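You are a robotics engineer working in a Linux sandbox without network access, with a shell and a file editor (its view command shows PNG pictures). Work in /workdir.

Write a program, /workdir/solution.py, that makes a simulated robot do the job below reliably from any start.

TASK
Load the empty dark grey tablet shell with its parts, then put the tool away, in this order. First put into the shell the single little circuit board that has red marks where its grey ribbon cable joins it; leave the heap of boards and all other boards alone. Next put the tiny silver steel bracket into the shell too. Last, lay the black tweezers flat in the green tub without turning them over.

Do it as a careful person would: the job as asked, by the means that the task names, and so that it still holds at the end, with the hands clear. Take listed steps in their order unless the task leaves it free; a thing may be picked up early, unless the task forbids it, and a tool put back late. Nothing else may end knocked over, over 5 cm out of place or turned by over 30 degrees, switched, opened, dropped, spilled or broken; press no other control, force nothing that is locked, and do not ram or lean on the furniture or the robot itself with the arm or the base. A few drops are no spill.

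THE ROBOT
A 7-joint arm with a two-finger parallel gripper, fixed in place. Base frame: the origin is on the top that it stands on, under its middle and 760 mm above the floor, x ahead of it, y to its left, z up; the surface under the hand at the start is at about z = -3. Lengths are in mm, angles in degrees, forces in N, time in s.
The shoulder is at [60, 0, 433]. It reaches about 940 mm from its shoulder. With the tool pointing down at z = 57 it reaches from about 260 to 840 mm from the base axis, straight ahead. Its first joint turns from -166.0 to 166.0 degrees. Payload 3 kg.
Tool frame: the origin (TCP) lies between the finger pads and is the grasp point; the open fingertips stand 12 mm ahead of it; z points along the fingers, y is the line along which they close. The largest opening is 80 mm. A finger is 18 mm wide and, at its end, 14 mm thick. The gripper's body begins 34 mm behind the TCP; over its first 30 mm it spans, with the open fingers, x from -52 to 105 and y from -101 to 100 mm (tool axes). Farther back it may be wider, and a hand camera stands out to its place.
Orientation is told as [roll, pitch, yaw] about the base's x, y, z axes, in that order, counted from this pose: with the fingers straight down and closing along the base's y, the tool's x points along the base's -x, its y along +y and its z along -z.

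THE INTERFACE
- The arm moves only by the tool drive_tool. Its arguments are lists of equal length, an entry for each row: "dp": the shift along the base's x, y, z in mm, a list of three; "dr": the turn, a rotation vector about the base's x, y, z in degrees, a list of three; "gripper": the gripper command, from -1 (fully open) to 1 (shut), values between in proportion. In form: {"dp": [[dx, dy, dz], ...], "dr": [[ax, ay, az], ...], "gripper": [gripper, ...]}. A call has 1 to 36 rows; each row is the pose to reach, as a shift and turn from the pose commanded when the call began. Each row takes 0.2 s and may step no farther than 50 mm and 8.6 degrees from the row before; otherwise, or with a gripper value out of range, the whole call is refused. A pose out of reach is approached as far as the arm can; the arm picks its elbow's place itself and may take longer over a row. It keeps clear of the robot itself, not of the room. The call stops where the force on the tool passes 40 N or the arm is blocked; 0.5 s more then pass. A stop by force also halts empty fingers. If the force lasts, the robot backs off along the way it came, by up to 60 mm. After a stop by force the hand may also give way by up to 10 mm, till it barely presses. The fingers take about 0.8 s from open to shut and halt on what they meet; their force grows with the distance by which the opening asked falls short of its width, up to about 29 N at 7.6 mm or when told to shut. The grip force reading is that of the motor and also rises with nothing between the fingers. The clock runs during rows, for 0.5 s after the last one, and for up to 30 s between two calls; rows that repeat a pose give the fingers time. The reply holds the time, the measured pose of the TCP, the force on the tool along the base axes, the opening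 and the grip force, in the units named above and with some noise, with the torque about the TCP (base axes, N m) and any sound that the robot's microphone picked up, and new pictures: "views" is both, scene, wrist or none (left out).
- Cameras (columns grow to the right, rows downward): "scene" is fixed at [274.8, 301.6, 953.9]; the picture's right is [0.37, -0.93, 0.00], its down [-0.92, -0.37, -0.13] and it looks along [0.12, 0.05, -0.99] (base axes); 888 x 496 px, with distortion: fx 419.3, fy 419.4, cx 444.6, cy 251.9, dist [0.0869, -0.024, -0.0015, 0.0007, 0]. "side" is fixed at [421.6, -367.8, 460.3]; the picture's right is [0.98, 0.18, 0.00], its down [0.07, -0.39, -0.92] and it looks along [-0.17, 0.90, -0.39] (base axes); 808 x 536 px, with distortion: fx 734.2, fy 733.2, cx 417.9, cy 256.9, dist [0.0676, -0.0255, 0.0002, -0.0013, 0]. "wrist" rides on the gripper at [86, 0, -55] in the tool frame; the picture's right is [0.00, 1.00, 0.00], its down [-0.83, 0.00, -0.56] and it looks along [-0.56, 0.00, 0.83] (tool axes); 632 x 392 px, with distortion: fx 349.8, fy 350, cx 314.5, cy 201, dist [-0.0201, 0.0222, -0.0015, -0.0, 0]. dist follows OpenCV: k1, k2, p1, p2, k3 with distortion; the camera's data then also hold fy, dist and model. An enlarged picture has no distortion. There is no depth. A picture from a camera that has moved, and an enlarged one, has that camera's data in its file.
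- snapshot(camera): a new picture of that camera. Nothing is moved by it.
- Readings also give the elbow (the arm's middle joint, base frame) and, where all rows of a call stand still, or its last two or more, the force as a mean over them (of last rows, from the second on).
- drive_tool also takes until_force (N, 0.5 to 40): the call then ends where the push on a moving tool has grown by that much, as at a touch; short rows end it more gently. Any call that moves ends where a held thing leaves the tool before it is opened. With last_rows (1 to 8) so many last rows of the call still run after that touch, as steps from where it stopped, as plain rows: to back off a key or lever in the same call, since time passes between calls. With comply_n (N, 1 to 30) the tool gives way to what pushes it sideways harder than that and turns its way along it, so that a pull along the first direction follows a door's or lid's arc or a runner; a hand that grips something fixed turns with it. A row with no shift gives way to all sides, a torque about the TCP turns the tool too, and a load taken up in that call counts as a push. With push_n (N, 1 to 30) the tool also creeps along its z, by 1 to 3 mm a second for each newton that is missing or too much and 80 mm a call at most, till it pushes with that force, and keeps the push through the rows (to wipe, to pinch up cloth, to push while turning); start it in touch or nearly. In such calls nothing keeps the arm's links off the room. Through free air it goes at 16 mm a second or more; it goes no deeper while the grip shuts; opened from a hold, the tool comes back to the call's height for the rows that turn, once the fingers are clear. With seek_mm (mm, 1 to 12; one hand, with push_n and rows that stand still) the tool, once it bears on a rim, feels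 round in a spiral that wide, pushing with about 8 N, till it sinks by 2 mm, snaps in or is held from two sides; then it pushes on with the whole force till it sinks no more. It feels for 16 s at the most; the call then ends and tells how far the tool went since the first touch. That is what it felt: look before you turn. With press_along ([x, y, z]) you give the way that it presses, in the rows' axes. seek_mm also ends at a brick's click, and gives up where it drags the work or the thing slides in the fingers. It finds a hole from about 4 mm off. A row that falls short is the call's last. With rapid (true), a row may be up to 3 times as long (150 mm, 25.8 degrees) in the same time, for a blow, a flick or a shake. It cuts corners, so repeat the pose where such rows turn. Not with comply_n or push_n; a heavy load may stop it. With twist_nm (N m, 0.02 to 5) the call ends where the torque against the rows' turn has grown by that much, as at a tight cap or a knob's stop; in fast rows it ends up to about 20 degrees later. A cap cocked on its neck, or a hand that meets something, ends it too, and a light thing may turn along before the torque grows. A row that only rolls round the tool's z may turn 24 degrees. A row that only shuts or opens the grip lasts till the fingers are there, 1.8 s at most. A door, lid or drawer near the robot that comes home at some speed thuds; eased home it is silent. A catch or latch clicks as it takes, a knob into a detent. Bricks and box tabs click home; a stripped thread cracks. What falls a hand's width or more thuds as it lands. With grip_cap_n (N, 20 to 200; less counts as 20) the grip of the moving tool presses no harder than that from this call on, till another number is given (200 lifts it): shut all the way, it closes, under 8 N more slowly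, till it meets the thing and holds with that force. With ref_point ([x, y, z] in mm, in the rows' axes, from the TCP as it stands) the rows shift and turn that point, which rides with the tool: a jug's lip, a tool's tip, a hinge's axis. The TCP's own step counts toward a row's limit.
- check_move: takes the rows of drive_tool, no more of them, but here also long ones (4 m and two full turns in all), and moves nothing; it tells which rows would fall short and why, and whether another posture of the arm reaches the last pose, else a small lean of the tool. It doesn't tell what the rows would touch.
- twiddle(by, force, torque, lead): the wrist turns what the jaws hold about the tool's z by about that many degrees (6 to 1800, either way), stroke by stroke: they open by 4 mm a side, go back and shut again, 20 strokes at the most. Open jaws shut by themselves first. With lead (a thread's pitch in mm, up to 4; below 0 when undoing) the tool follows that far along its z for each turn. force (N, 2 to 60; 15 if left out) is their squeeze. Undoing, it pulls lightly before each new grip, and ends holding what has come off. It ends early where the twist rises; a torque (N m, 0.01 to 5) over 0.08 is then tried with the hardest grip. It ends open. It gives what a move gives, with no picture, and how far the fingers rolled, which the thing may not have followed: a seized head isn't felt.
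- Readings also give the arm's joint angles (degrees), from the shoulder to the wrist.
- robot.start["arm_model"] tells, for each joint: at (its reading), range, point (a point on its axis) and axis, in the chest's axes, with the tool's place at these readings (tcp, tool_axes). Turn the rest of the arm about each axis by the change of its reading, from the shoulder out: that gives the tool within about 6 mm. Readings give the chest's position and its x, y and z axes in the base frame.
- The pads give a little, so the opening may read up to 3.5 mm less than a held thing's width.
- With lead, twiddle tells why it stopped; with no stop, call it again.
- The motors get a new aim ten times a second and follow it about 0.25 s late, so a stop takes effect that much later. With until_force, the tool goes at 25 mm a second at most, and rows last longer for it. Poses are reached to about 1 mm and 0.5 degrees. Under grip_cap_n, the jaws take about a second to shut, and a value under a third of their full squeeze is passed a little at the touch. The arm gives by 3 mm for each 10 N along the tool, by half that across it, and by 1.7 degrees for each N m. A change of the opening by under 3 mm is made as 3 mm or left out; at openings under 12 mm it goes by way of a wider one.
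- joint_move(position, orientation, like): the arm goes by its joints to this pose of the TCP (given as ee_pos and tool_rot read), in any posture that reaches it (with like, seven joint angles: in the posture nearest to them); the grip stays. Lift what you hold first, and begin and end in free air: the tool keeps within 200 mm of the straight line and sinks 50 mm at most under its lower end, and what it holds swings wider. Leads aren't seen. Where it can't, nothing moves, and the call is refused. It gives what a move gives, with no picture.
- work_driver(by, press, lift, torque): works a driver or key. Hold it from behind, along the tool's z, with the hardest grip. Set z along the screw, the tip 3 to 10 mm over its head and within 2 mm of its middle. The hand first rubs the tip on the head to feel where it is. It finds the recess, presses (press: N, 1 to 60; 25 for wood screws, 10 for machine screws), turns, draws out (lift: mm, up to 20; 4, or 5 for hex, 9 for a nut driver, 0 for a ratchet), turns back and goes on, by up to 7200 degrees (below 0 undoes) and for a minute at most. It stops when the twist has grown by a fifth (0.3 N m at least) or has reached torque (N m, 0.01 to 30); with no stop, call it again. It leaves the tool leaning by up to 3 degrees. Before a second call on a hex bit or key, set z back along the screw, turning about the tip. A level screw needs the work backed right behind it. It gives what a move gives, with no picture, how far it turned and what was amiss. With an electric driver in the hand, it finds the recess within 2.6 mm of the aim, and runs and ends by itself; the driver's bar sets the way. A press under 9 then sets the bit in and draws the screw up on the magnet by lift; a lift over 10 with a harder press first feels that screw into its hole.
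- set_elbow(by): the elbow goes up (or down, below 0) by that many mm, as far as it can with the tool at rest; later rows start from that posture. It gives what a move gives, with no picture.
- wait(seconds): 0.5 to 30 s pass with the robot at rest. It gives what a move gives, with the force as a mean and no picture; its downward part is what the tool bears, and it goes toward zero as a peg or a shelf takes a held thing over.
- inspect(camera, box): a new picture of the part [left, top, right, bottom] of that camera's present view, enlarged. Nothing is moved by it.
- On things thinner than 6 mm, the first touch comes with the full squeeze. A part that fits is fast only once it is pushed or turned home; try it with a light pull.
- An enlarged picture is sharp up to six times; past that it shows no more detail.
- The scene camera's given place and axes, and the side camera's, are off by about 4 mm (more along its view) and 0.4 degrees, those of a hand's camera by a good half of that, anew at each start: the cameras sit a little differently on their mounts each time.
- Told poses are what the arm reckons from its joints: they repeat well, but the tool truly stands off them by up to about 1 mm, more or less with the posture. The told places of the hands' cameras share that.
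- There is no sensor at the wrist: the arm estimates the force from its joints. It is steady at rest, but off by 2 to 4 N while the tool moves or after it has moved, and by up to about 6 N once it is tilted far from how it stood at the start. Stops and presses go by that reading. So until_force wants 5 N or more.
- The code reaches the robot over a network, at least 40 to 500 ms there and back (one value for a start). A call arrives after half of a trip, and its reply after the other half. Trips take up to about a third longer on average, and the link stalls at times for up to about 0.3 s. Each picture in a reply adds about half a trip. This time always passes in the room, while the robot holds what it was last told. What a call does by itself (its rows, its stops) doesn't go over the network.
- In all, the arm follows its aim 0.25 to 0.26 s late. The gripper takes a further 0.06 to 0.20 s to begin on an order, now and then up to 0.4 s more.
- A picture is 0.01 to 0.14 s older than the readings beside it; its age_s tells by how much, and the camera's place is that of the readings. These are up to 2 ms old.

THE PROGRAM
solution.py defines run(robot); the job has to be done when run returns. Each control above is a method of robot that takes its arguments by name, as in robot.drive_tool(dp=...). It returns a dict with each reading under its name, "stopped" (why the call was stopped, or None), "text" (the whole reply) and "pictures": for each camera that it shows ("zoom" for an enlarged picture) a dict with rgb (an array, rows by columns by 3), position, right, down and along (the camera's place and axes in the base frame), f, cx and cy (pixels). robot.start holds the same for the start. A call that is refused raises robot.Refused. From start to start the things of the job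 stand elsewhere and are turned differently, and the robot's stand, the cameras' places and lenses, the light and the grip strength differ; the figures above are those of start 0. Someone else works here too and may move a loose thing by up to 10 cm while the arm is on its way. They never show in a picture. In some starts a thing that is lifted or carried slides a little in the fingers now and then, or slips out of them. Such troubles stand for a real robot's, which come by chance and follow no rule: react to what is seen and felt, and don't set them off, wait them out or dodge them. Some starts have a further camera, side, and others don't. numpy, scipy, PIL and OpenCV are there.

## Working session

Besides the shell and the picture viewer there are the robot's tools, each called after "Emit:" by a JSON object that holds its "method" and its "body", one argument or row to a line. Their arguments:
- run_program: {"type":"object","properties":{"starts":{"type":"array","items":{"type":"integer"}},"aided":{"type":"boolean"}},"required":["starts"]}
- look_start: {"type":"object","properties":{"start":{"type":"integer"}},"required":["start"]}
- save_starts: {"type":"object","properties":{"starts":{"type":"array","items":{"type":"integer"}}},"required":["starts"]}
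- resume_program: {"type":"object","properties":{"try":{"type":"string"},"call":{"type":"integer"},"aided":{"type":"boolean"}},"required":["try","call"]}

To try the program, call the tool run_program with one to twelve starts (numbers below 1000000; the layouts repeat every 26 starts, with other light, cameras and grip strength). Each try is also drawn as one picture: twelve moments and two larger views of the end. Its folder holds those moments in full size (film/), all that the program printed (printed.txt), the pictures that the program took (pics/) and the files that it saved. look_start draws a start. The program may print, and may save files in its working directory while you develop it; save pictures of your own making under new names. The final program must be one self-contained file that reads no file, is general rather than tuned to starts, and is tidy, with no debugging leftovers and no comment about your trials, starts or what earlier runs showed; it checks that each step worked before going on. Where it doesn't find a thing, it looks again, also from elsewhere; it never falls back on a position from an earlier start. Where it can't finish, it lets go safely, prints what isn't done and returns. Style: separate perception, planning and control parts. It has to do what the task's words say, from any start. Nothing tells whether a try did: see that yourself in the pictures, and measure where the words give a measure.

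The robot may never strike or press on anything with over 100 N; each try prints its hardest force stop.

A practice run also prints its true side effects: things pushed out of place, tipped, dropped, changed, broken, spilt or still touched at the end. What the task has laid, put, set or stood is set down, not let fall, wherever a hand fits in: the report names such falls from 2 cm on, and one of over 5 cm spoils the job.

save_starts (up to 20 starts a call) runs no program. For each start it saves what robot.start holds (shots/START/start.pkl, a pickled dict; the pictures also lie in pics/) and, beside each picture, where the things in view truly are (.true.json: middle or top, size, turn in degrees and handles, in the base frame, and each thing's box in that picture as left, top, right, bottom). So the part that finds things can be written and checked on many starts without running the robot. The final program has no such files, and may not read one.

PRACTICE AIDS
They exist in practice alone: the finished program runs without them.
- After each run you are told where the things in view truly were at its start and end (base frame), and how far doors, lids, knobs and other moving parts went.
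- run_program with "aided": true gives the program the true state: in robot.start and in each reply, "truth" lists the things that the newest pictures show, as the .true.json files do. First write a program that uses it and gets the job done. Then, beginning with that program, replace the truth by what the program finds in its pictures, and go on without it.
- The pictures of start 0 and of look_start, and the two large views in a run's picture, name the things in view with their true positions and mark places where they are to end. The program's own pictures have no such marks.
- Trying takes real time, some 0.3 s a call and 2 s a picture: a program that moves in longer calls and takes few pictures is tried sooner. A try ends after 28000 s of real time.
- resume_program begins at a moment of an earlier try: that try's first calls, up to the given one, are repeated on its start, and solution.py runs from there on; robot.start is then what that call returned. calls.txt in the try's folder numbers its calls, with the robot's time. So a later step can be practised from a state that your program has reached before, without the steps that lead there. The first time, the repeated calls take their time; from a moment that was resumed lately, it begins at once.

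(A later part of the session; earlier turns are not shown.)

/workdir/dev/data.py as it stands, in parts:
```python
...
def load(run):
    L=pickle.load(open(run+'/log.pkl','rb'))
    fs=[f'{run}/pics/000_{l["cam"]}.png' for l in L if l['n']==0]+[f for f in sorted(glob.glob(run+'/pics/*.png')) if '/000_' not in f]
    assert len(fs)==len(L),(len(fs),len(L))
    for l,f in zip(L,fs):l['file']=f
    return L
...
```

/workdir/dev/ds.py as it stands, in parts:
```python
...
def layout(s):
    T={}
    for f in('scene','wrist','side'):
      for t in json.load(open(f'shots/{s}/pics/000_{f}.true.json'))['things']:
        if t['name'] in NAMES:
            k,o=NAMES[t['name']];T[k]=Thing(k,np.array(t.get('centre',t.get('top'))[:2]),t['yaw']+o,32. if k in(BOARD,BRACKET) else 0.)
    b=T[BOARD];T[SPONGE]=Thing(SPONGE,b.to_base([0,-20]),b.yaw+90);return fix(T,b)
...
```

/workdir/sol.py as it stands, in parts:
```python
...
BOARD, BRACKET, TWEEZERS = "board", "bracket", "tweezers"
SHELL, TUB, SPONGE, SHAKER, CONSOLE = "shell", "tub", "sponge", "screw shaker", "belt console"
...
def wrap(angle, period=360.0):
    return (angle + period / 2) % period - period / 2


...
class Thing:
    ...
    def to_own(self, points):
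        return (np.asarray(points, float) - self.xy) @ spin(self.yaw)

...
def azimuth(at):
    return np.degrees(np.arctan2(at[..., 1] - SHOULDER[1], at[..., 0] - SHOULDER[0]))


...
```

```bash
cd /workdir && cat src/30_plan.py
```

```text
# ======================================================================================
# Planning
# ======================================================================================

SHOULDER = np.array([60.0, 0.0, 433.0])
WRIST_BEHIND, WRIST_ASIDE = 207.0, 88.0       # the wrist's centre as seen from the TCP
EASY_STRETCH, FULL_STRETCH = 700.0, 717.0     # from the shoulder to the wrist's centre
NEAREST = 290.0                               # least distance of the TCP from the first axis
WRIST_MIDDLE, WRIST_SWING = 45.0, 150.0       # the hand's yaw, counted from straight outwards
TIP, FINGER_HALF, FINGER_THICKNESS = 12.0, 9.0, 14.0
RELEASE_GAP = 5.0
MOST_FALL = {BOARD: 14.0, BRACKET: 8.0, TWEEZERS: 5.0}
MOST_ROLL = {BOARD: 20.0, BRACKET: 20.0, TWEEZERS: 4.0}


@dataclass(frozen=True)
class Hold:
    """A way to pinch a thing, in its own axes. The tips have to come within `bite` of its foot."""
    spot: tuple
    yaw: float
    width: float
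    gap: float
    bite: float
    cost: float

    @property
    def opening(self):
        return self.width + 2 * self.gap


@dataclass(frozen=True, eq=False)
class Grasp:
    """The hand's pose with the thing between its fingers, where it is taken or set down."""
    thing: Thing
    hold: Hold
    pose: Pose
    cost: float


def azimuth(at):
    return np.degrees(np.arctan2(at[..., 1] - SHOULDER[1], at[..., 0] - SHOULDER[0]))


def wrist_turn(at, yaw):
    """The hand's yaw relative to the arm, counted from the middle of the last joint's range."""
    return wrap(yaw - azimuth(at) - WRIST_MIDDLE)


def stretch(at, up):
    """Distance from the shoulder to the wrist's centre for a hand whose own z points along `up`."""
    arm = at + WRIST_BEHIND * up - SHOULDER
    along = np.sum(arm * up, axis=-1)
    return np.hypot(along, np.sqrt(np.sum(arm * arm, axis=-1) - along ** 2) - WRIST_ASIDE)


def reach_cost(at, yaw, up):
    """For many poses at once: zero for a comfortable one, infinite for one the arm can't take."""
    length, swing = stretch(at, up), np.abs(wrist_turn(at, yaw))
    too_near = np.linalg.norm(at[:, :2] - SHOULDER[:2], axis=1) < NEAREST
    cost = 0.025 * np.maximum(0, length - EASY_STRETCH) ** 2 + 0.02 * np.maximum(0, swing - 100)
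    return np.where((length > FULL_STRETCH) | (swing > WRIST_SWING) | too_near, np.inf, cost)


def blocks(thing):
    """The thing as upright blocks: x, y, yaw, half length, half width, corner radius, top."""
    length, width, height = SIZE[thing.kind]
    a, b = length / 2, width / 2
    if thing.kind in (SHELL, TUB):
        end, side = (20, 5) if thing.kind == SHELL else (2, 2)
        parts = [(s * (a - end), 0, end, b, 0, height) for s in (-1, 1)]
        parts += [(0, s * (b - side), a, side, 0, height) for s in (-1, 1)]
    else:
        parts = [(0, 0, a, b, {SHAKER: a, SPONGE: 7}.get(thing.kind, 0), height)]
    if thing.kind == BOARD:
        parts.append((a + RIBBON_LENGTH / 2, 0, RIBBON_LENGTH / 2, RIBBON_WIDTH / 2, 0, height))
    if thing.kind == CONSOLE:
        parts.append((*STOP_BUTTON, 32, 32, 32, 105))
    return [(*thing.to_base(p[:2]), thing.yaw, *p[2:5], thing.z + p[5]) for p in parts]


def obstacles(things, above):
    """The blocks of these things, and of the robot's plinth, that rise above a height."""
    found = [b for thing in things for b in blocks(thing) if b[-1] > above + 1]
    return np.array(found + [(0, 0, 0, 170, 170, 0, 105)], float)


def clearance(points, solid):
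    """Least distance between a set of points and the blocks; below zero where they overlap."""
    dx, dy = points[..., 0, None] - solid[:, 0], points[..., 1, None] - solid[:, 1]
    c, s = np.cos(np.radians(solid[:, 2])), np.sin(np.radians(solid[:, 2]))
    radius = solid[:, 5]
    u = np.abs(c * dx + s * dy) - solid[:, 3] + radius
    v = np.abs(c * dy - s * dx) - solid[:, 4] + radius
    aside = np.hypot(np.maximum(u, 0), np.maximum(v, 0)) + np.minimum(np.maximum(u, v), 0) - radius
    return np.maximum(aside, points[..., 2, None] - solid[:, 6]).min(axis=(-2, -1))


def finger_points(width, opening):
    """Points, in hand axes, on the space that the fingers sweep between two openings."""
    across = np.linspace(width / 2, opening / 2 + FINGER_THICKNESS, 8)
    one = np.vstack([grid(np.linspace(-FINGER_HALF, FINGER_HALF, 5), across, [-TIP]),
                     grid([-FINGER_HALF, FINGER_HALF], across[-1:], [0, 9]),
                     grid([-10, 0, 10], [across[-1] + 6], [15]),
                     grid([-11, 0, 11], [across[-1] + 12], [22])])
    return np.vstack([one, one * [1, -1, 1]])


BODY_POINTS = np.vstack([
    grid([-21, 0, 21], np.linspace(-101, 101, 35), [34]),
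    grid([-32, 32], np.linspace(-101, 101, 15), [85]),
    grid([54], [-20, 0, 20], [58]),
    grid([-84, -97], [-15, 0, 15], [44]),
    grid([-72, -113], [-15, 0, 15], [60]),
])


def hand_cost(pose, fingers, solid):
    """Grows as the hand nears an obstacle; infinite where it would touch one."""
    turn = pose.turn
    tips = clearance(turn.apply(fingers) + pose.at, solid)
    body = turn.apply(BODY_POINTS) + pose.at
    room = min(clearance(body, solid), body[:, 2].min())
    if tips < 0.5 or room < 4:
        return np.inf
    return 8.0 / tips ** 1.5 + 60.0 / room ** 1.5


def holds(thing):
    """The ways to pinch a thing, each with a cost that tells how far it is from the ideal."""
    bite = 3.3 if thing.z == FLOOR[SPONGE] else 0.5
    if thing.kind == BOARD:
        ways = [Hold((x, 0), 0, 44, gap, bite, (x - 2) ** 2 / 40 + extra)
                for x in (2, 5, 8, 11, -2, -5, -8, -11) for gap, extra in ((6, 0), (4, 0.5), (2.5, 2))]
        ways += [Hold((0, y), 90 + skew, 26, gap + abs(skew) / 6, bite,
                      3 + 0.4 * abs(abs(y) - 15) + extra + abs(skew) / 1.5)
                 for y in (-17, -15.5, -13, 13, 15.5, 17) for gap, extra in ((5, 0), (2.5, 2))
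                 for skew in (0, -6, 6, -12, 12)]
    elif thing.kind == BRACKET:
        # Only by its ends: across its width the angled section would roll over between the pads.
        ways = [Hold((0, y), 90, 26, gap, bite, y * y / 10 + extra)
                for y in (0, -2, 2, -4, 4) for gap, extra in ((5, 0), (2.5, 2))]
    else:
        ways = [Hold((x, 0), skew, 4, gap + abs(skew) / 5, 5.0,
                     (x + 5) ** 2 / 400 + extra + abs(skew) / 3)
                for x in (-5, -15, 5, -25, 15, -35, 25, -45, 35, -52, 45)
                for gap, extra in ((8, 0), (4.5, 1.5)) for skew in (0, -12, 12, -24, 24)]
    return [replace(way, yaw=way.yaw + flip) for way in ways for flip in (0, 180)]


def hand_turns(yaw, pitch, roll):
    """Rotation matrices of the hand for arrays of angles."""
    angles = np.column_stack(np.broadcast_arrays(roll, pitch, yaw))
    return Rotation.from_euler("xyz", angles, degrees=True).as_matrix()


def pinch_point(pitch):
    """Where on the pads, in hand axes, a thing is taken: towards their lower edge if they lean."""
    return np.column_stack(np.broadcast_arrays(np.clip(pitch / 3.2, -8, 8), 0.0, -TIP))


def grasp_options(thing, others):
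    """Yields workable grasps of the thing, each with a floor under its own and all later costs."""
    solid = obstacles(others, thing.z)
    pitch, roll = grid(np.arange(-40, 41, 4), np.arange(-12, 13, 4)).T
    options = []
    for hold in holds(thing):
        yaw = thing.yaw + hold.yaw
        turns = hand_turns(yaw, pitch, roll)
        at = np.append(thing.to_base(hold.spot), 0) - np.einsum("nij,nj->ni", turns, pinch_point(pitch))
        at[:, 2] = thing.z - (turns[:, 2] @ finger_points(hold.width, hold.opening).T).min(axis=1)
        cost = hold.cost + 0.12 * np.abs(pitch) + 0.5 * np.abs(roll) + reach_cost(at, yaw, turns[:, :, 2])
        level = (hold.width + hold.gap + FINGER_THICKNESS) * np.abs(turns[:, 2, 1]) <= hold.bite
        options += [Grasp(thing, hold, Pose(at[i], yaw, pitch[i], roll[i]), cost[i])
                    for i in np.flatnonzero(level & np.isfinite(cost))]
    for grasp in sorted(options, key=lambda option: option.cost):
        crowding = hand_cost(grasp.pose, finger_points(grasp.hold.width, grasp.hold.opening), solid)
        if np.isfinite(crowding):
            yield grasp.cost, replace(grasp, cost=grasp.cost + crowding)


def ribbon_end(board):
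    return board.to_base([SIZE[BOARD][0] / 2 + RIBBON_LENGTH, 0])


def berths(kind, home, others):
    """Places on the floor of `home` with room for a thing of this kind: (cost, thing), best first."""
    spots = grid(np.arange(-56, 57, 7), np.arange(-49, 50, 7), np.arange(0, 360, 10))
    turns = spin(spots[:, 2]).transpose(2, 1, 0)

    def laid(points):
        return np.atleast_2d(points) @ turns + spots[:, None, :2]

    sample = Thing(kind, np.zeros(2), 0.0)
    margins = (FLAT[home.kind] - np.abs(laid(sample.outline()))).min(axis=(1, 2))
    if kind == BOARD:
        margins = np.minimum(margins, (SHELL_INSIDE - np.abs(laid(ribbon_end(sample)))).min(axis=(1, 2)))
    undersides = laid(grid(np.linspace(-0.5, 0.5, 9), [-0.5, 0, 0.5]) * SIZE[kind][:2])
    undersides = np.insert(home.to_base(undersides), 2, FLOOR[home.kind], axis=2)
    margins = np.minimum(margins, clearance(undersides, obstacles(others, FLOOR[home.kind])) - 6)
    costs = np.hypot(spots[:, 0], spots[:, 1]) / 40 + 20 / (np.abs(margins) + 4)
    order = [i for i in np.argsort(costs) if margins[i] >= 0]
    return [(costs[i], Thing(kind, home.to_base(spots[i, :2]), home.yaw + spots[i, 2], FLOOR[home.kind]))
            for i in order[:150] + order[150::1 + len(order) // 700]]


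def plan_release(grasp, places, others):
    """The best way to set the held thing down at one of the places, or None."""
    if not places:
        return None
    kind, hold, floor = grasp.thing.kind, grasp.hold, places[0][1].z
    squared = 90 * round(hold.yaw / 90)                     # the pads square up what they pinch
    underside = (corners(SIZE[kind][0] / 2, SIZE[kind][1] / 2) - hold.spot) @ spin(squared)
    held = np.column_stack([underside, np.zeros(4)]) @ hand_turns(0, grasp.pose.pitch, 0)[0]
    held += pinch_point(grasp.pose.pitch)
    fingers = finger_points(hold.width, hold.width + 2 * RELEASE_GAP)

    tilt, roll = grid(np.arange(-20, 21, 4), np.arange(-20, 21, 4)).T
    leans = hand_turns(0, grasp.pose.pitch + tilt, roll)
    middle = leans @ held.mean(axis=0)
    lowest = (leans[:, 2] @ np.vstack([held, fingers]).T).min(axis=1)
    fall = middle[:, 2] - lowest
    allowed = np.flatnonzero((fall <= MOST_FALL[kind]) & (np.abs(roll) <= MOST_ROLL[kind]))

    place, lean = grid(range(len(places)), allowed).astype(int).T
    yaw = np.array([thing.yaw for _, thing in places])[place] + squared
    xy = np.array([thing.xy for _, thing in places])[place]
    at = np.column_stack([xy - np.einsum("ijn,nj->ni", spin(yaw), middle[lean, :2]), floor - lowest[lean]])
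    up = np.column_stack([np.einsum("ijn,nj->ni", spin(yaw), leans[lean, :2, 2]), leans[lean, 2, 2]])
    twist = np.abs(wrist_turn(at, yaw) - wrist_turn(grasp.pose.at, grasp.pose.yaw))
    costs = (np.array([cost for cost, _ in places])[place] + reach_cost(at, yaw, up) + twist / 200
             + (0.6 * fall + 0.1 * np.hypot(tilt, roll))[lean])

    solid = obstacles(others, floor)
    best, limit = None, np.inf
    for i in np.argsort(costs)[:400]:
        if costs[i] >= limit:
            break
        pose = Pose(at[i], yaw[i], grasp.pose.pitch + tilt[lean[i]], roll[lean[i]])
        cost = costs[i] + hand_cost(pose, fingers, solid)
        if cost < limit:
            best, limit = Grasp(places[place[i]][1], hold, pose, cost), cost
    return best


def plan_transfer(thing, places, others):
    """The grasp that is best for taking the thing and setting it down at one of the places, or None."""
    best, limit, releases = None, np.inf, {}
    for least, grasp in grasp_options(thing, others) if places else ():
        if least + places[0][0] >= limit or len(releases) > 80:
            break
        key = (round(grasp.hold.yaw / 90), grasp.pose.pitch, *np.round(np.array(grasp.hold.spot) / 10))
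        if key not in releases:
            releases[key] = plan_release(grasp, places, others)
        if releases[key] and grasp.cost + releases[key].cost < limit:
            best, limit = grasp, grasp.cost + releases[key].cost
    return best


def plan_view(spot, height, yaw):
    """A reachable pose at this height whose camera shows the spot, facing about along `yaw`."""
    back = 0.55 * (height - spot[2] + 55) - 86
    outward = azimuth(spot)
    swing = np.clip(wrap(yaw - outward - WRIST_MIDDLE), 10 - WRIST_SWING, WRIST_SWING - 10)
    yaw = outward + WRIST_MIDDLE + swing
    at = np.array([*(spot[:2] - back * spin(yaw)[:, 0]), height])
    radial = np.array([*spin(azimuth(at))[:, 0], 0.0])
    at += radial * max(0.0, NEAREST + 10 - np.linalg.norm(at[:2] - SHOULDER[:2]))
    upright = Rotation.from_euler("z", yaw, degrees=True)
    for step in itertools.count():
        lean = Rotation.from_rotvec(np.cross(radial, [0, 0, 1]) * min(2 * step, 24), degrees=True)
        place = spot + lean.apply(at - spot) - radial * 10 * max(0, step - 12)
        if stretch(place, lean.apply([0, 0, 1])) <= EASY_STRETCH:
            roll, pitch, yaw = (lean * upright).as_euler("xyz", degrees=True)
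            return Pose(place, yaw, pitch, roll)


def plan_path(start, goal, step, turn_step=7.0):
    """Poses from start to goal that swing round the base and keep the wrist within its range."""
    def polar(pose):
        return np.array([np.linalg.norm(pose.at[:2] - SHOULDER[:2]), azimuth(pose.at), pose.at[2],
                         wrist_turn(pose.at, pose.yaw), pose.pitch, pose.roll])
    first, change = polar(start), polar(goal) - polar(start)
    arc = np.radians(change[1]) * (first[0] + max(change[0], 0))
    length = np.linalg.norm([change[0], arc, change[2]])
    angle = abs(change[1] + change[3]) + np.hypot(change[4], change[5])
    count = int(max(length / step, angle / turn_step)) + 1
    shares = np.ones(count) if count < 3 or step < 5 else np.r_[0.33, 0.67, np.ones(count - 2), 0.67, 0.33]
    path = []
    for share in np.cumsum(shares) / shares.sum():
        radius, bearing, z, swing, pitch, roll = first + share * change
        xy = SHOULDER[:2] + radius * spin(bearing)[:, 0]
        path.append(Pose(np.array([*xy, z]), bearing + WRIST_MIDDLE + swing, pitch, roll))
    return path
```

```bash
cd /workdir && cat src/40_control.py dev/aided_job.py dev/mk.sh dev/ed.py dev/data.py
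```

```text
# ======================================================================================
# Control
# ======================================================================================

FULLY_OPEN = 80.0
MAX_ROWS = 36
BRISK, CAREFUL, SLOW, CREEP = 40.0, 22.0, 5.0, 0.6      # mm for each row
TOUCH_FORCE, GUARD_FORCE = 5.5, 9.0


class Mishap(Exception):
    """A step went wrong in a way that calls for a fresh look and another attempt."""


class Arm:
    """Moves the hand and the fingers and keeps the newest readings."""

    def __init__(self, robot):
        self.robot = robot
        self.reading = robot.start
        self.opening = FULLY_OPEN

    @property
    def pose(self):
        roll, pitch, yaw = self.reading["tool_rot"]
        return Pose(np.array(self.reading["ee_pos"], float), yaw, pitch, roll)

    @property
    def width(self):
        return self.reading["width"]

    def _drive(self, poses, openings, **options):
        """Runs the rows; returns why they were stopped, or None."""
        now = self.pose
        self.reading = self.robot.drive_tool(
            dp=[(pose.at - now.at).tolist() for pose in poses],
            dr=[(pose.turn * now.turn.inv()).as_rotvec(degrees=True).tolist() for pose in poses],
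            gripper=[float(1 - 2 * opening / FULLY_OPEN) for opening in openings], **options)
        return self.reading["stopped"]

    def _follow(self, goals, step, **options):
        path = []
        for goal in goals:
            path += plan_path(path[-1] if path else self.pose, goal, step)
        for first in range(0, len(path), MAX_ROWS):
            rows = path[first:first + MAX_ROWS]
            stopped = self._drive(rows, [self.opening] * len(rows), **options)
            if stopped:
                return stopped
        return None

    def move(self, *goals, step=BRISK):
        """Goes through the poses in free air."""
        stopped = self._follow(goals, step)
        if stopped:
            raise Mishap(stopped)

    def travel(self, goal, height, step=BRISK):
        """Goes to the pose, crossing over no lower than the height."""
        now = self.pose
        way = [pose.at_height(height) for pose in (now, goal) if pose.at[2] < height - 2]
        self.move(*way, goal, step=step)

    def feel(self, goal, step, force):
        """Goes towards the pose until something is touched; tells whether the move ended early."""
        return self._follow([goal], step, until_force=force) is not None

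    def work_fingers(self, gently_to, then, contact):
        """Moves the fingers in small steps to one opening, then on to another.

        A hand that leans sideways rises or sinks with them, until they meet the thing at the opening
        `contact`, so that its lower finger stays at one height."""
        count = max(1, int(abs(gently_to - self.width) / 3.2))
        steps = np.clip([*np.linspace(self.width, gently_to, count + 1)[1:], then, then, then], 0, FULLY_OPEN)
        rise = (np.maximum(steps, contact) - max(self.width, contact)) / 2
        rise *= abs(np.sin(np.radians(self.pose.roll)))
        self.opening = then
        self._drive([self.pose.raised(by) for by in rise], steps)


import pickle,time
NAMES={'returned board':(BOARD,0),'steel bracket':(BRACKET,0),'tweezers':(TWEEZERS,180),'tablet shell':(SHELL,90),'green pass tub inside':(TUB,90),'screw shaker':(SHAKER,0)}
class Spy:
    def __init__(s,robot):
        s.r=robot;s.start=robot.start;s.Refused=robot.Refused;s.T={};s.raw={};s.log=[];s.tag='start';s.n=0;s.w=80;s.src=None;s.note('start',robot.start)
    def note(s,name,r):
        seen=[]
        for t in r.get('truth',[]):
            s.raw[t['name']]=t
            if t['name'] in NAMES:
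                k,o=NAMES[t['name']];c=t.get('centre',t.get('top'));seen.append(k)
                z=t['foot_top_z'][0] if k in(BOARD,BRACKET) else 0
                if k==TWEEZERS:z=c[2]-4
                s.T[k]=Thing(k,np.array(c[:2]),t['yaw']+o,z,t.get('tilt',0))
        for cam,p in r.get('pictures',{}).items():
            s.log.append(dict(n=s.n,cam=cam,tag=s.tag,seen=seen,pic={k:v for k,v in p.items() if k!='rgb'},T={k:(*t.xy,t.yaw,t.z,t.score) for k,t in s.T.items()},width=getattr(s,'w',80),src=getattr(s,'src',cam)))
        if 'ee_pos' in r:
            s.w=r['width']
            print(s.n,s.tag,r['time'],r['ee_pos'],r['tool_rot'],'Fz',r['wrist_force'][2],'w',r['width'],r['grasp_force'],'q4,7',r['joint angles'][3],r['joint angles'][6],(r['stopped'] or '')[:90],[l for l in r['text'].split('\n') if 'sound' in l or 'short' in l or 'heard' in l] or '')
    def __getattr__(s,name):
        def f(**kw):
            s.n+=1;s.src=kw.get('camera')
            r=getattr(s.r,name)(**kw);s.note(name,r);return r
        return f
def show(t):return f'{t.kind} {t.xy.round(1)} yaw {wrap(t.yaw):.0f} z {t.z} tilt {t.score}'
def run(robot):
    R=Spy(robot);arm=Arm(R);T=R.T
    b=T[BOARD];T[SPONGE]=Thing(SPONGE,b.to_base([0,-20]),b.yaw+90)
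    T[CONSOLE]=Thing(CONSOLE,b.to_base([505,-276]),b.yaw+180)
    T.setdefault(SHAKER,Thing(SHAKER,b.to_base([365,-10]),0))
    for l in R.log:l['T']={k:(*t.xy,t.yaw,t.z,t.score) for k,t in T.items()}
    c=robot.start['pictures']['scene'];rng=np.random.default_rng(int(abs(c['position'][0])*10))
    for k in(SPONGE,TWEEZERS):
        d=np.r_[T[k].xy+rng.uniform(-50,50,2),0]-c['position'];z=d@c['along'];u,v=c['cx']+c['f']*(d@c['right'])/z,c['cy']+c['f']*(d@c['down'])/z
        w=300*c['f']/z;h=w*496/888;u=np.clip(u,w,888-w);v=np.clip(v,h,496-h)
        R.tag='zoom '+k;R.inspect(camera='scene',box=[int(u-w),int(v-h),int(u+w),int(v+h)])
    def look(tag):R.tag=tag;R.snapshot(camera='wrist')
    for k in(SHELL,TWEEZERS):
        spot=np.r_[T[k].xy+rng.uniform(-70,70,2),0]
        arm.travel(plan_view(spot,270,azimuth(spot)),270);look('survey '+k)
    for kind,hk,H in((BOARD,SHELL,115),(BRACKET,SHELL,95),(TWEEZERS,TUB,95)):
      for attempt in range(4):
        try:
            arm.opening=80
            if T[kind].z>50:break
            t=T[kind];print(show(t));others=lambda:[x for x in T.values() if x.kind!=kind]
            for it in range(3):
                t=T[kind];t0=time.time()
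                places=berths(kind,T[hk],others());g=plan_transfer(t,places,others());stage=False
                if g is None:raise Mishap('NO GRASP')
                print('PLAN',g.hold,g.pose,round(g.cost,1),'stage',stage,round(time.time()-t0,1),'s')
                arm.travel(plan_view(np.r_[t.xy,t.z],t.z+(110 if kind==TWEEZERS else 85),g.pose.yaw),110);look('close '+kind)
                if T[kind].shift_from(t)>3:print('MOVED at close',show(T[kind]));continue
                arm.opening=g.hold.opening
                arm.move(g.pose.raised(60),g.pose.raised(35),step=CAREFUL);look('low '+kind)
                if T[kind].shift_from(t)>3:print('MOVED at low',show(T[kind]));continue
                break
            R.tag='descend'
            arm.feel(g.pose.raised(4),SLOW,GUARD_FORCE)
            if t.z>20:arm.feel(g.pose.raised(-7),1.5,12)
            else:
                arm.feel(g.pose.raised(-6),CREEP,TOUCH_FORCE);arm.move(arm.pose.raised(0.5))
            arm.work_fingers(g.hold.width-3,0,g.hold.width)
            R.tag='lift';arm.move(arm.pose.raised(15),step=SLOW);arm.move(arm.pose.at_height(H),step=CAREFUL);look('lifted '+kind);print(show(T[kind]))
            if arm.width<0.5:raise Mishap('empty')
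            if stage:
                places=[(0,replace(t,xy=t.xy-90*spin(azimuth(t.xy))[:,0],yaw=t.yaw+d)) for d in(0,-20,20,-40,40)]
            rel=plan_release(g,places,others())
            if not stage:
                h0=T[hk]
                R.tag='carry';arm.travel(plan_view(np.r_[h0.xy,0],H,rel.pose.yaw),H,CAREFUL);look('home '+kind)
                if T[hk].shift_from(h0)>3:print('MOVED home',show(T[hk]));rel=plan_release(g,berths(kind,T[hk],others()),others())
            print('REL',rel.pose,show(rel.thing),round(rel.cost,1));print(show(T[kind]))
            lead=np.r_[spin(rel.thing.yaw)[:,0],0]*(1 if kind==BOARD else 0)
            R.tag='lower';arm.travel(rel.pose.raised(65 if kind==BOARD else 45).shifted(lead*25),H,CAREFUL);look('over '+kind);print(show(T[kind]))
            arm.feel(rel.pose.raised(5),SLOW,GUARD_FORCE)
            if 'left' in (arm.reading['stopped'] or ''):raise Mishap('left')
            arm.feel(rel.pose.raised(-5),CREEP,TOUCH_FORCE);arm.move(arm.pose.raised(1.0))
            w=max(rel.hold.width+2*RELEASE_GAP,13);arm.work_fingers(w,w,g.hold.width)
            arm.move(arm.pose.raised(15),step=SLOW);arm.travel(plan_view(np.r_[rel.thing.xy if stage else T[hk].xy,0],150,rel.pose.yaw),100);look('done '+kind)
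            print('RESULT',show(T[kind]),'err',round(T[kind].shift_from(rel.thing),1))
            if T[hk].covers(T[kind].outline()):break
        except Mishap as e:
            print('MISHAP',e);look('mishap '+kind);arm.opening=80;p=arm.pose;arm.travel(plan_view(np.r_[p.at[:2],0],220,p.yaw),150);look('lost '+kind);print(show(T[kind]))
    R.tag='end';R.snapshot(camera='scene')
    pickle.dump(R.log,open('log.pkl','wb'))
    print('\n'*3+' '*3000)
cat src/1*.py src/2*.py src/3*.py src/4*.py $(ls src/5*.py 2>/dev/null) > sol.py
class F:
    def __init__(s,p):s.p=p;s.s=open(p).read()
    def sub(s,a,b,new):
        i=s.s.index(a);j=s.s.index(b,i) if b else len(s.s);s.s=s.s[:i]+new+s.s[j:];return s
    def rep(s,a,b):
        assert a in s.s,a
        s.s=s.s.replace(a,b);return s
    def __enter__(s):return s
    def __exit__(s,t,*a):
        if t is None:open(s.p,'w').write(s.s)
import pickle,glob,cv2,os,numpy as np
def load(run):
    L=pickle.load(open(run+'/log.pkl','rb'))
    fs=[f'{run}/pics/000_{l["cam"]}.png' for l in L if l['n']==0]+[f for f in sorted(glob.glob(run+'/pics/*.png')) if '/000_' not in f]
    assert len(fs)==len(L),(len(fs),len(L))
    for l,f in zip(L,fs):l['file']=f
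    return L
def pic(l):
    return dict(l['pic'],rgb=cv2.imread(l['file'])[:,:,::-1].copy())
if __name__=='__main__':
    import sys
    from mont import mont
    L=load(sys.argv[1])
    if len(sys.argv)==2:print([(i,l['n'],l['tag']) for i,l in enumerate(L)])
    else:
        S=[L[int(i)] for i in sys.argv[4:]]
        mont([cv2.imread(l['file']) for l in S],int(sys.argv[2]),'v/a.png',float(sys.argv[3]),[f"{l['n']} {l['tag']}" for l in S])
```

View /workdir/start0/pics/000_scene.png

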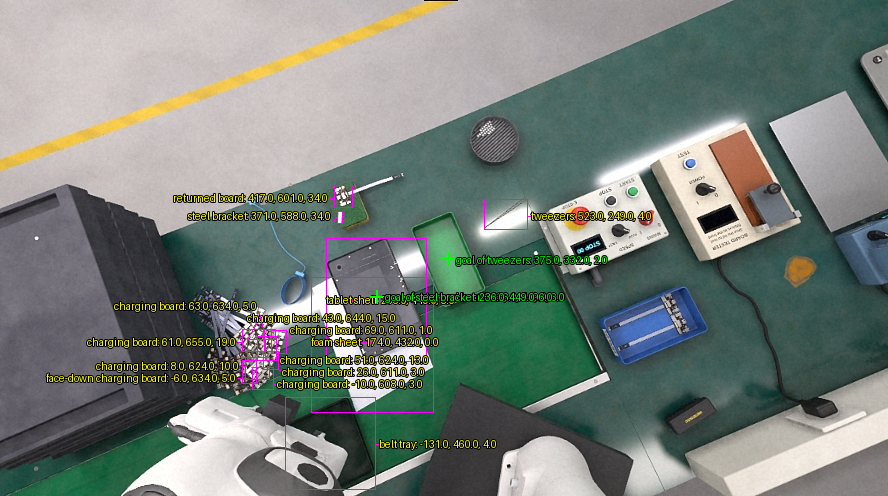

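```bash
cd /workdir && cat dev/ds.py dev/ev.py dev/plan_all.py dev/mont.py && ls runs | tr '\n' ' '
```

```text
import sys,glob,pickle,json;sys.path.insert(0,'.');sys.path.insert(0,'dev')
from sol import *
from data import load,pic
from mont import mont
def hand(p):
    C=np.array([p['right'],p['down'],p['along']]).T
    s=pickle.load(open('shots/0/start.pkl','rb')) if not hasattr(hand,'M') else None
    if s:
        w=s['pictures']['wrist'];R0=Rotation.from_euler('xyz',s['tool_rot'],degrees=True).as_matrix()
        hand.M=R0.T@np.array([w['right'],w['down'],w['along']]).T;hand.o=R0.T@(np.array(w['position'])-s['ee_pos'])
    R=Rotation.from_matrix(C@np.linalg.inv(hand.M));r,pi,y=R.as_euler('xyz',degrees=True)
    return Pose(np.array(p['position'])-R.apply(hand.o),y,pi,r)
def items(pattern='runs/0*',tags=None,cams=('wrist',)):
    for run in sorted(glob.glob(pattern)):
        try:L=load(run)
        except Exception as e:continue
        w=[l for l in L if l['cam']=='wrist'][0];err=find_mount_error(pic(w),hand(w['pic']),80)
        cw=colour_cast(pic(w)['rgb']);cs=colour_cast(pic(L[0])['rgb'])
        for l in L:
            if l['cam'] not in cams or (tags and not any(t in l['tag'] for t in tags)):continue
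            if l['cam']=='wrist':
                h=hand(l['pic']);P=Picture(pic(l),cw,h.turn.apply(err));l['hand']=h
                for f in on_fingers(FINGER_HULL,h,l['width']):P.hide(f)
            else:P=Picture(pic(l),cs)
            l['err']=err;l['name']=run[5:].replace('_start','s')+':'+str(l['n'])
            yield l,P,{k:Thing(k,np.array(v[:2]),v[2],v[3],v[4]) for k,v in l['T'].items()}
def patch(P,t,z,hx,hy,cell):
    x,y=np.meshgrid(np.arange(-hx,hx+1e-6,cell),np.arange(hy,-hy-1e-6,-cell))
    xy=t.to_base(np.dstack([x,y]));px=P.project(np.dstack([xy,np.full_like(x,z)])).astype(np.float32)
    return cv2.remap(P.rgb,px,None,cv2.INTER_CUBIC).clip(0,255).astype(np.uint8)[:,:,::-1].copy()
NAMES={'returned board':(BOARD,0),'steel bracket':(BRACKET,0),'tweezers':(TWEEZERS,180),'tablet shell':(SHELL,90),'green pass tub inside':(TUB,90),'screw shaker':(SHAKER,0)}
def fix(T,b):
    T[CONSOLE]=Thing(CONSOLE,b.to_base([501,-287]),b.yaw+180);T.setdefault(SHAKER,Thing(SHAKER,b.to_base([365,-10]),0));return T
def layout(s):
    T={}
    for f in('scene','wrist','side'):
      for t in json.load(open(f'shots/{s}/pics/000_{f}.true.json'))['things']:
        if t['name'] in NAMES:
            k,o=NAMES[t['name']];T[k]=Thing(k,np.array(t.get('centre',t.get('top'))[:2]),t['yaw']+o,32. if k in(BOARD,BRACKET) else 0.)
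    b=T[BOARD];T[SPONGE]=Thing(SPONGE,b.to_base([0,-20]),b.yaw+90);return fix(T,b)
def scenes():
    for s in range(26):
        d=pickle.load(open(f'shots/{s}/start.pkl','rb'))['pictures']['scene'];yield dict(name=f'shot{s}',tag='scene',cam='scene'),Picture(d,colour_cast(d['rgb'])),layout(s)
def fixed(*a,**k):
    for l,P,T in items(*a,**k):
        s=T[SPONGE];yield l,P,fix(T,Thing(BOARD,s.to_base([20,0]),s.yaw-90))
def visible(P,t):
    xy=t.to_base(grid(np.linspace(-.5,.5,7),np.linspace(-.5,.5,7))*SIZE[t.kind][:2]);px=P.project(np.c_[xy,np.full(49,t.z+PATTERNS[t.kind].height)]).astype(np.float32)
    return float(cv2.remap(P.usable,px[None],None,cv2.INTER_NEAREST).mean())
def draw(P,things,cols=((255,255,0),(0,0,255),(255,0,255),(255,0,255),(255,0,255))):
    im=P.rgb.astype(np.uint8)[:,:,::-1].copy()
    for t,c in zip(things,cols):cv2.polylines(im,[P.project(np.c_[t.outline(),np.full(4,t.z+PATTERNS[t.kind].height)]).astype(np.int32)],True,c,1)
    return cv2.resize(im,(632,392),interpolation=cv2.INTER_AREA) if im.shape[1]!=632 else im
from ds import *
import time
cv2.setNumThreads(1)
def pc(a):return np.percentile(a,[0,5,50,95,100]).round(2) if len(a) else None
def ev(kind,src,radius,tol,show=None):
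    good=[];err=[];bad=[];miss=[];ims=[];FP=[];t0=time.time();n=0
    for l,P,T in src:
        t=T[kind];t=replace(t,z=max(t.z,0))
        if kind==TWEEZERS and 'done' in l['tag']:pass
        v=0;v=visible(P,t);n+=1
        if kind==BRACKET:
            bb=T[BOARD];P.hide(np.c_[bb.to_base(corners(14,23)),[bb.z+2]*4]);P.hide(np.c_[bb.to_base(grid([13,80,148],[-6,6])),np.maximum(bb.z+np.repeat([2,-4,-18],2),4)])
        S=sightings(P,kind,P.aim(),radius,t.z,lambda x:280<np.linalg.norm(x.xy)<1100 and not(kind in(SHAKER,SPONGE) and (T[SHELL].covers(x.xy,25) or T[TUB].covers(x.xy,25))))
        d=lambda s:np.linalg.norm(s.xy-t.xy) if kind==SHAKER else s.shift_from(t)
        g=[s for s in S if d(s)<tol];b=[s for s in S if d(s)>=tol and (not g or np.linalg.norm(s.xy-t.xy)>SIZE[kind][0]/2 or s.score>g[0].score)]
        if g and v>.9:good.append(g[0].score);err.append(d(g[0]))
        if kind==TWEEZERS and g and abs(wrap(g[0].yaw-t.yaw))>90:miss.append('FLIP'+l['name'])
        bad.append(b[0].score if b else 0);e=PATTERNS[kind].enough
        fp=b and b[0].score>e;fn=v>.9 and (not g or g[0].score<e)
        hx,hy,c={BOARD:(50,40,.7),BRACKET:(35,22,.5),TWEEZERS:(100,30,.8),SHAKER:(100,80,1.4),SPONGE:(80,60,1.1)}.get(kind,(160,120,1.3))
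        if fp:FP.append((b[0].score,patch(P,b[0],b[0].z+PATTERNS[kind].height,hx,hy,c),'%.2f'%b[0].score))
        if fn:FP.append((9,patch(P,t,t.z+PATTERNS[kind].height,hx,hy,c),'miss %.2f'%(g[0].score if g else 0)))
        if fp or fn:miss.append(f"{l['name']}{'+%.2f'%b[0].score if fp else ''}{'-%.2f'%(g[0].score if g else 0) if fn else ''}");ims.append(draw(P,[t]+b[:1]))
    print(kind,n,'good',len(good),pc(good),'err',pc(err),'false',pc(bad),f'{(time.time()-t0)/n:.2f}s',len(miss),' '.join(miss[:10]),flush=True)
    FP=sorted(FP,key=lambda x:-x[0])
    if FP:n=1520//FP[0][1].shape[1];FP=FP[:n*(3 if kind==TWEEZERS else 1 if kind!=BRACKET else 2)];mont([f[1] for f in FP],n,f'v/fp_{mode}_{kind[-5:]}.png',1,[f[2] for f in FP])
if __name__=='__main__':
    mode=sys.argv[1]
    for k in sys.argv[2:]:
        k=globals()[k]
        if mode=='scene':ev(k,scenes(),700,30,'v/a.png')
        if mode=='survey':ev(k,fixed('runs/00[89]*',['survey','start','lost']),450,15 if k not in(BOARD,BRACKET) else 7,'v/a.png')
        if mode=='close':ev(k,fixed('runs/00[89]*',['close','done'] if k not in (BOARD,BRACKET,TWEEZERS) else ['close '+k,'done '+k]+['low '+k]*(k!=TWEEZERS)),160,10 if k not in(BOARD,BRACKET) else 5,'v/a.png')
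import sys,json,time;sys.path.insert(0,'.')
from solution import *
NAMES={'returned board':(BOARD,0),'steel bracket':(BRACKET,0),'tweezers':(TWEEZERS,180),'tablet shell':(SHELL,90),'green pass tub inside':(TUB,90),'screw shaker':(SHAKER,0)}
def layout(s):
    T={}
    for f in('scene','wrist','side'):
      for t in json.load(open(f'shots/{s}/pics/000_{f}.true.json'))['things']:
        if t['name'] in NAMES:
            k,o=NAMES[t['name']];T[k]=Thing(k,np.array(t.get('centre',t.get('top'))[:2]),t['yaw']+o,32. if k in(BOARD,BRACKET) else 0.)
    b=T[BOARD];T[SPONGE]=Thing(SPONGE,b.to_base([0,-20]),b.yaw+90);T[CONSOLE]=Thing(CONSOLE,b.to_base([505,-276]),b.yaw+180);T.setdefault(SHAKER,Thing(SHAKER,b.to_base([365,-10]),0))
    return T
if __name__=='__main__':
  for s in range(26):
    T=layout(s);o=f'{s:2d} ';t0=time.time()
    for k,h in((BOARD,SHELL),(BRACKET,SHELL),(TWEEZERS,TUB)):
        ot=[x for x in T.values() if x.kind!=k];pl=berths(k,T[h],ot);g=plan_transfer(T[k],pl,ot)
        if not g:o+='| NONE ';continue
        r=plan_release(g,pl,ot);T[k]=r.thing
        o+=f'| {g.hold.spot} {g.hold.yaw%180} g{g.hold.gap:.0f} {g.pose.pitch:.0f},{g.pose.roll:.0f} c{g.cost:.0f} > {r.pose.pitch:.0f},{r.pose.roll:.0f} c{r.cost:.0f} '
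    print(o,round(time.time()-t0,1))
import cv2,sys,numpy as np
def mont(ims,cols,out,scale=1.0,labels=None):
    h=max(i.shape[0] for i in ims);w=max(i.shape[1] for i in ims)
    rows=(len(ims)+cols-1)//cols
    M=np.zeros((rows*h,cols*w,3),np.uint8)
    for k,i in enumerate(ims):
        i=i.copy()
        if i.ndim==2:i=cv2.cvtColor(i,cv2.COLOR_GRAY2BGR)
        if labels: cv2.putText(i,str(labels[k]),(5,20),0,0.7,(0,255,255),2)
        M[k//cols*h:k//cols*h+i.shape[0],k%cols*w:k%cols*w+i.shape[1]]=i
    if scale!=1:M=cv2.resize(M,None,fx=scale,fy=scale,interpolation=cv2.INTER_AREA if scale<1 else cv2.INTER_CUBIC)
    cv2.imwrite(out,M)
if __name__=='__main__':
    out,cols,scale=sys.argv[1],int(sys.argv[2]),float(sys.argv[3])
    fs=sys.argv[4:]
    mont([cv2.imread(f) for f in fs],cols,out,scale,['/'.join([f.split('/')[1],f.split('/')[-1][:-4]]) for f in fs])
003_start0 004_start0 005_start1 005_start11 005_start20 006_start20 007_start3 008_start2 008_start8 009_start32 009_start35 009_start39 009_start42 009_start43 009_start45 009_start46 009_start49 009_start50 009_start51 010_start2 010_start32 010_start39 010_start42 
```

View /workdir/start0/pics/000_side.png

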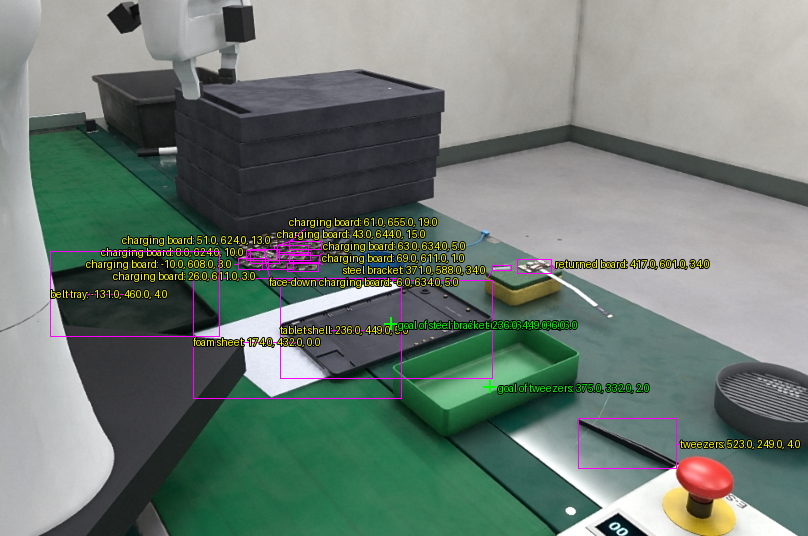

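```bash
cd /workdir && bash dev/mk.sh && cat > dev/t1.py <<'E'
from ds import *
for s in range(26):
    T=layout(s);d=pickle.load(open(f'shots/{s}/start.pkl','rb'));b=T[BOARD]
    pol=lambda t:'r%3.0f a%4.0f'%(np.linalg.norm(t.xy-[60,0]),azimuth(t.xy))
    own=lambda t:'%4.0f %4.0f %4.0f'%(*b.to_own(t.xy),wrap(t.yaw-b.yaw,180))
    print('%2d'%s,'B',pol(b),'rib%4.0f'%wrap(b.yaw-azimuth(b.xy)),'|S',pol(T[SHELL]),own(T[SHELL]),'|T',pol(T[TUB]),own(T[TUB]),'|W',pol(T[TWEEZERS]),own(T[TWEEZERS]),'|br',own(T[BRACKET]),'|hand',b.to_own(d['ee_pos'][:2]).round(),round(d['ee_pos'][2]))
E
python3 dev/t1.py
```

```text
 0 B r699 a  59 rib-104 |S r482 a  69  -21 -235  -90 |T r458 a  47  161 -220  -90 |W r526 a  28  324 -174   13 |br  -23  -42   64 |hand [-162. -380.] 307
 1 B r784 a -96 rib-174 |S r856 a -76  -49 -294  -88 |T r636 a -77  160 -220  -90 |W r488 a -81  298 -157   67 |br   -4  -49  -29 |hand [425. 202.] 253
 2 B r750 a  74 rib -74 |S r537 a  67    3 -227   72 |T r622 a  53  160 -220  -90 |W r722 a  44  305 -214  -67 |br    8  -38   70 |hand [ -63. -233.] 275
 3 B r869 a -45 rib -45 |S r688 a -56  -46 -230  -83 |T r872 a -63  161 -220  -90 |W r847 a -56   86 -140   80 |br  -22  -46  -58 |hand [-113. -442.] 323
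 4 B r640 a  56 rib-101 |S r420 a  66  -28 -236   89 |T r410 a  40  161 -220  -90 |W r673 a  36  223   37  -50 |br   22  -57   60 |hand [-210. -271.] 249
 5 B r640 a  56 rib-101 |S r415 a  70  -50 -251   11 |T r410 a  40  161 -220  -90 |W r490 a  23  305 -173  -25 |br   -7  -49  -72 |hand [ 267. -275.] 314
 6 B r666 a  65 rib-110 |S r453 a  74    4 -231  -83 |T r412 a  54  161 -220  -90 |W r637 a  55  110   -0   17 |br  -24  -20   72 |hand [ 354. -140.] 271
 7 B r728 a  81 rib -81 |S r499 a  77    3 -234   88 |T r568 a  62  160 -220  -90 |W r663 a  51  310 -207  -18 |br  -19  -35  -14 |hand [-317. -345.] 250
 8 B r728 a  81 rib -81 |S r499 a  78   -4 -232  -82 |T r568 a  62  160 -220  -90 |W r808 a  69  177   35   26 |br   22  -37  -12 |hand [-147. -344.] 280
 9 B r750 a  74 rib -74 |S r542 a  67    3 -222  -73 |T r622 a  53  160 -220  -90 |W r804 a  60  194  -25  -68 |br    0  -55    0 |hand [ -96. -200.] 275
10 B r699 a  59 rib-104 |S r474 a  65    8 -233  -88 |T r458 a  47  161 -220  -90 |W r685 a  43  193    8  -48 |br   12  -46   45 |hand [ 341. -298.] 262
11 B r734 a -96 rib-174 |S r780 a -79  -34 -235  -88 |T r587 a -76  160 -220  -90 |W r387 a -73  360 -194   -5 |br   -1  -37  -41 |hand [351. -79.] 292
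12 B r734 a -96 rib-174 |S r808 a -75  -49 -294  -88 |T r587 a -76  160 -220  -90 |W r417 a -79  320 -157   15 |br   20  -58   83 |hand [ 336. -230.] 231
13 B r728 a  81 rib -81 |S r430 a  82  -49 -294  -88 |T r568 a  62  160 -220  -90 |W r655 a  56  256 -177  -76 |br    0  -55    0 |hand [-254. -194.] 262
14 B r699 a  59 rib-104 |S r492 a  76  -80 -255    8 |T r458 a  47  161 -220  -90 |W r668 a  40  235  -12  -81 |br   -0  -55    0 |hand [  73. -267.] 324
15 B r750 a  74 rib -74 |S r532 a  68  -14 -225  -71 |T r622 a  53  160 -220  -90 |W r806 a  45  362 -152    8 |br  -24  -18  -90 |hand [-202. -180.] 271
16 B r682 a  51 rib -96 |S r402 a  63  -49 -295  -88 |T r466 a  34  160 -221  -90 |W r641 a  35  190  -48  -35 |br  -18   13   86 |hand [  95. -240.] 276
17 B r666 a  65 rib-110 |S r430 a  84  -49 -293  -88 |T r412 a  54  161 -220  -90 |W r652 a  50  168   23    1 |br   28  -33   85 |hand [ -34. -241.] 319
18 B r699 a  59 rib-104 |S r496 a  67  -16 -218  -69 |T r458 a  47  161 -220  -90 |W r719 a  44  183   42   31 |br    3  -45   70 |hand [-248. -309.] 264
19 B r661 a   3 rib -93 |S r374 a  12  -48 -294  -88 |T r459 a -16  161 -220  -90 |W r733 a   5  -39   70    1 |br   13  -42  -44 |hand [ 308. -282.] 310
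20 B r715 a  26 rib -71 |S r423 a  20  -49 -294  -88 |T r600 a   5  161 -220  -90 |W r840 a  13  212   38  -55 |br   -0  -55    0 |hand [ 177. -407.] 265
21 B r699 a  59 rib-104 |S r493 a  71  -45 -235   86 |T r458 a  47  161 -220  -90 |W r644 a  42  202  -34  -75 |br  -24  -40   40 |hand [ 104. -236.] 233
22 B r750 a  74 rib -74 |S r537 a  67    2 -227   79 |T r622 a  53  160 -220  -90 |W r776 a  44  344 -177   35 |br  -14  -41   72 |hand [-103. -282.] 282
23 B r734 a -96 rib-174 |S r810 a -79  -66 -229   77 |T r587 a -76  160 -220  -90 |W r676 a -92   54  -62   89 |br    0  -55    0 |hand [ 332. -171.] 249
24 B r750 a  74 rib -74 |S r543 a  67    6 -222  -79 |T r622 a  53  160 -220  -90 |W r843 a  64  154   40  -45 |br    0  -55    0 |hand [-135. -267.] 276
25 B r784 a -96 rib-174 |S r832 a -80  -40 -223   77 |T r636 a -77  160 -220  -90 |W r708 a -88   72  -99   -7 |br    0  -55    0 |hand [ 472. -342.] 290
```

```bash
cd /workdir && sed -i 's/from solution import/from sol import/' dev/plan_all.py && python3 dev/plan_all.py
```

```text
 0 | (2, 0) 0 g6 0,0 c1 > 0,0 c3 | (0, 0) 90 g5 0,0 c0 > 0,0 c2 | (-5, 0) 0 g8 0,0 c1 > 0,0 c2  3.3
 1 | (0, -15.5) 90 g5 16,-4 c8 > 28,0 c10 | (0, 0) 90 g5 -24,0 c3 > -20,0 c8 | (-5, 0) 0 g8 0,0 c2 > 0,0 c2  4.6
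 2 | (0, 15.5) 90 g5 0,0 c3 > 0,0 c3 | (0, 0) 90 g5 0,0 c0 > 0,0 c2 | (5, 0) 0 g8 0,0 c2 > 0,0 c2  3.0
 3 | NONE | (0, 0) 90 g5 -24,0 c4 > -24,0 c2 | NONE  1.5
 4 | (2, 0) 0 g6 0,0 c0 > 0,0 c3 | (0, 0) 90 g5 0,0 c0 > 0,0 c2 | (-5, 0) 0 g8 0,0 c0 > 0,0 c2  1.6
 5 | (8, 0) 0 g6 0,0 c2 > 0,0 c3 | (0, 0) 90 g5 0,0 c0 > 0,0 c2 | (-5, 0) 0 g8 0,0 c2 > 0,0 c3  3.2
 6 | (2, 0) 0 g6 0,0 c0 > 0,0 c4 | (0, 0) 90 g5 0,0 c0 > 0,0 c2 | (-5, 0) 0 g8 0,0 c1 > 0,0 c3  3.2
 7 | (8, 0) 0 g6 0,0 c2 > 0,0 c4 | (0, 0) 90 g5 0,0 c0 > 0,0 c3 | (-5, 0) 0 g8 0,0 c1 > 0,0 c3  3.5
 8 | (-5, 0) 0 g6 0,0 c2 > 0,0 c3 | (0, 0) 90 g5 0,0 c0 > 0,0 c2 | (-35, 0) 0 g8 12,0 c4 > 12,0 c4  4.6
 9 | (2, 0) 0 g6 0,0 c1 > 0,0 c3 | (0, 0) 90 g5 0,0 c0 > 0,0 c2 | (25, 0) 0 g8 -4,-8 c9 > -4,0 c3  2.5
10 | (-2, 0) 0 g4 0,0 c2 > 0,0 c4 | (0, 0) 90 g5 0,0 c0 > 0,0 c2 | (-5, 0) 0 g8 0,0 c0 > 0,0 c2  3.7
11 | (0, 15.5) 90 g5 0,0 c3 > 0,0 c4 | (0, 0) 90 g5 0,0 c0 > 0,0 c3 | (5, 0) 0 g8 0,0 c2 > 0,0 c3  3.1
12 | (0, 15.5) 90 g5 -4,0 c4 > -4,0 c4 | (0, 0) 90 g5 -4,0 c1 > -8,0 c4 | (-5, 0) 0 g8 0,0 c1 > 0,0 c3  6.7
13 | (2, 0) 0 g6 0,0 c1 > 0,0 c3 | (0, 0) 90 g5 0,0 c0 > 0,0 c2 | (-5, 0) 0 g8 0,0 c2 > 0,0 c2  2.9
14 | (2, 0) 0 g6 0,0 c1 > 0,0 c3 | (0, 0) 90 g5 0,0 c0 > 0,0 c2 | (-5, 0) 0 g8 0,0 c1 > 0,0 c2  3.3
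15 | (2, 0) 0 g6 0,0 c0 > 0,0 c3 | (0, 0) 90 g5 0,0 c0 > 0,0 c2 | (25, 0) 0 g8 12,0 c5 > 12,0 c4  4.6
16 | (2, 0) 0 g6 0,0 c1 > 0,0 c3 | (0, 0) 90 g5 0,0 c0 > 0,0 c2 | (-5, 0) 0 g8 0,0 c2 > 0,0 c2  3.5
17 | (2, 0) 0 g6 0,0 c0 > 0,0 c3 | (0, 0) 90 g5 0,0 c0 > 0,0 c2 | (-5, 0) 0 g8 0,0 c0 > 0,0 c3  3.2
18 | (0, 15.5) 90 g5 0,0 c3 > 0,0 c3 | (0, 0) 90 g5 0,0 c0 > 0,0 c3 | (-5, 0) 0 g8 0,0 c0 > 0,0 c2  4.8
19 | (0, -15.5) 90 g5 0,0 c4 > 0,0 c3 | (0, 0) 90 g5 0,0 c0 > 0,0 c3 | (-5, 0) 0 g8 0,0 c1 > 0,0 c3  6.9
20 | (2, 0) 0 g6 0,0 c1 > 0,0 c3 | (0, 0) 90 g5 0,0 c0 > 0,0 c2 | (-52, 0) 0 g8 -24,-12 c21 > -20,0 c5  2.9
21 | (5, 0) 0 g6 0,0 c1 > 0,0 c3 | (0, 0) 90 g5 0,0 c0 > 0,0 c2 | (-5, 0) 0 g8 0,0 c1 > 0,0 c2  3.2
22 | (8, 0) 0 g6 0,0 c2 > 0,0 c4 | (0, 0) 90 g5 0,0 c0 > 0,0 c3 | (-35, 0) 0 g8 0,0 c4 > 0,0 c2  6.0
23 | (2, 0) 0 g6 -8,0 c2 > -12,0 c5 | (0, 0) 90 g5 8,0 c1 > 12,0 c5 | (25, 0) 0 g8 0,0 c4 > 0,0 c2  8.9
24 | (2, 0) 0 g6 0,0 c1 > 0,0 c4 | (0, 0) 90 g5 0,0 c0 > 0,0 c2 | (45, 0) 168 g7 -28,-12 c30 > -24,0 c6  2.8
25 | (5, 0) 0 g6 4,0 c2 > -16,-4 c10 | (0, 0) 90 g5 12,-4 c4 > 24,0 c6 | (5, 0) 0 g8 0,0 c2 > 0,0 c3  10.1
```

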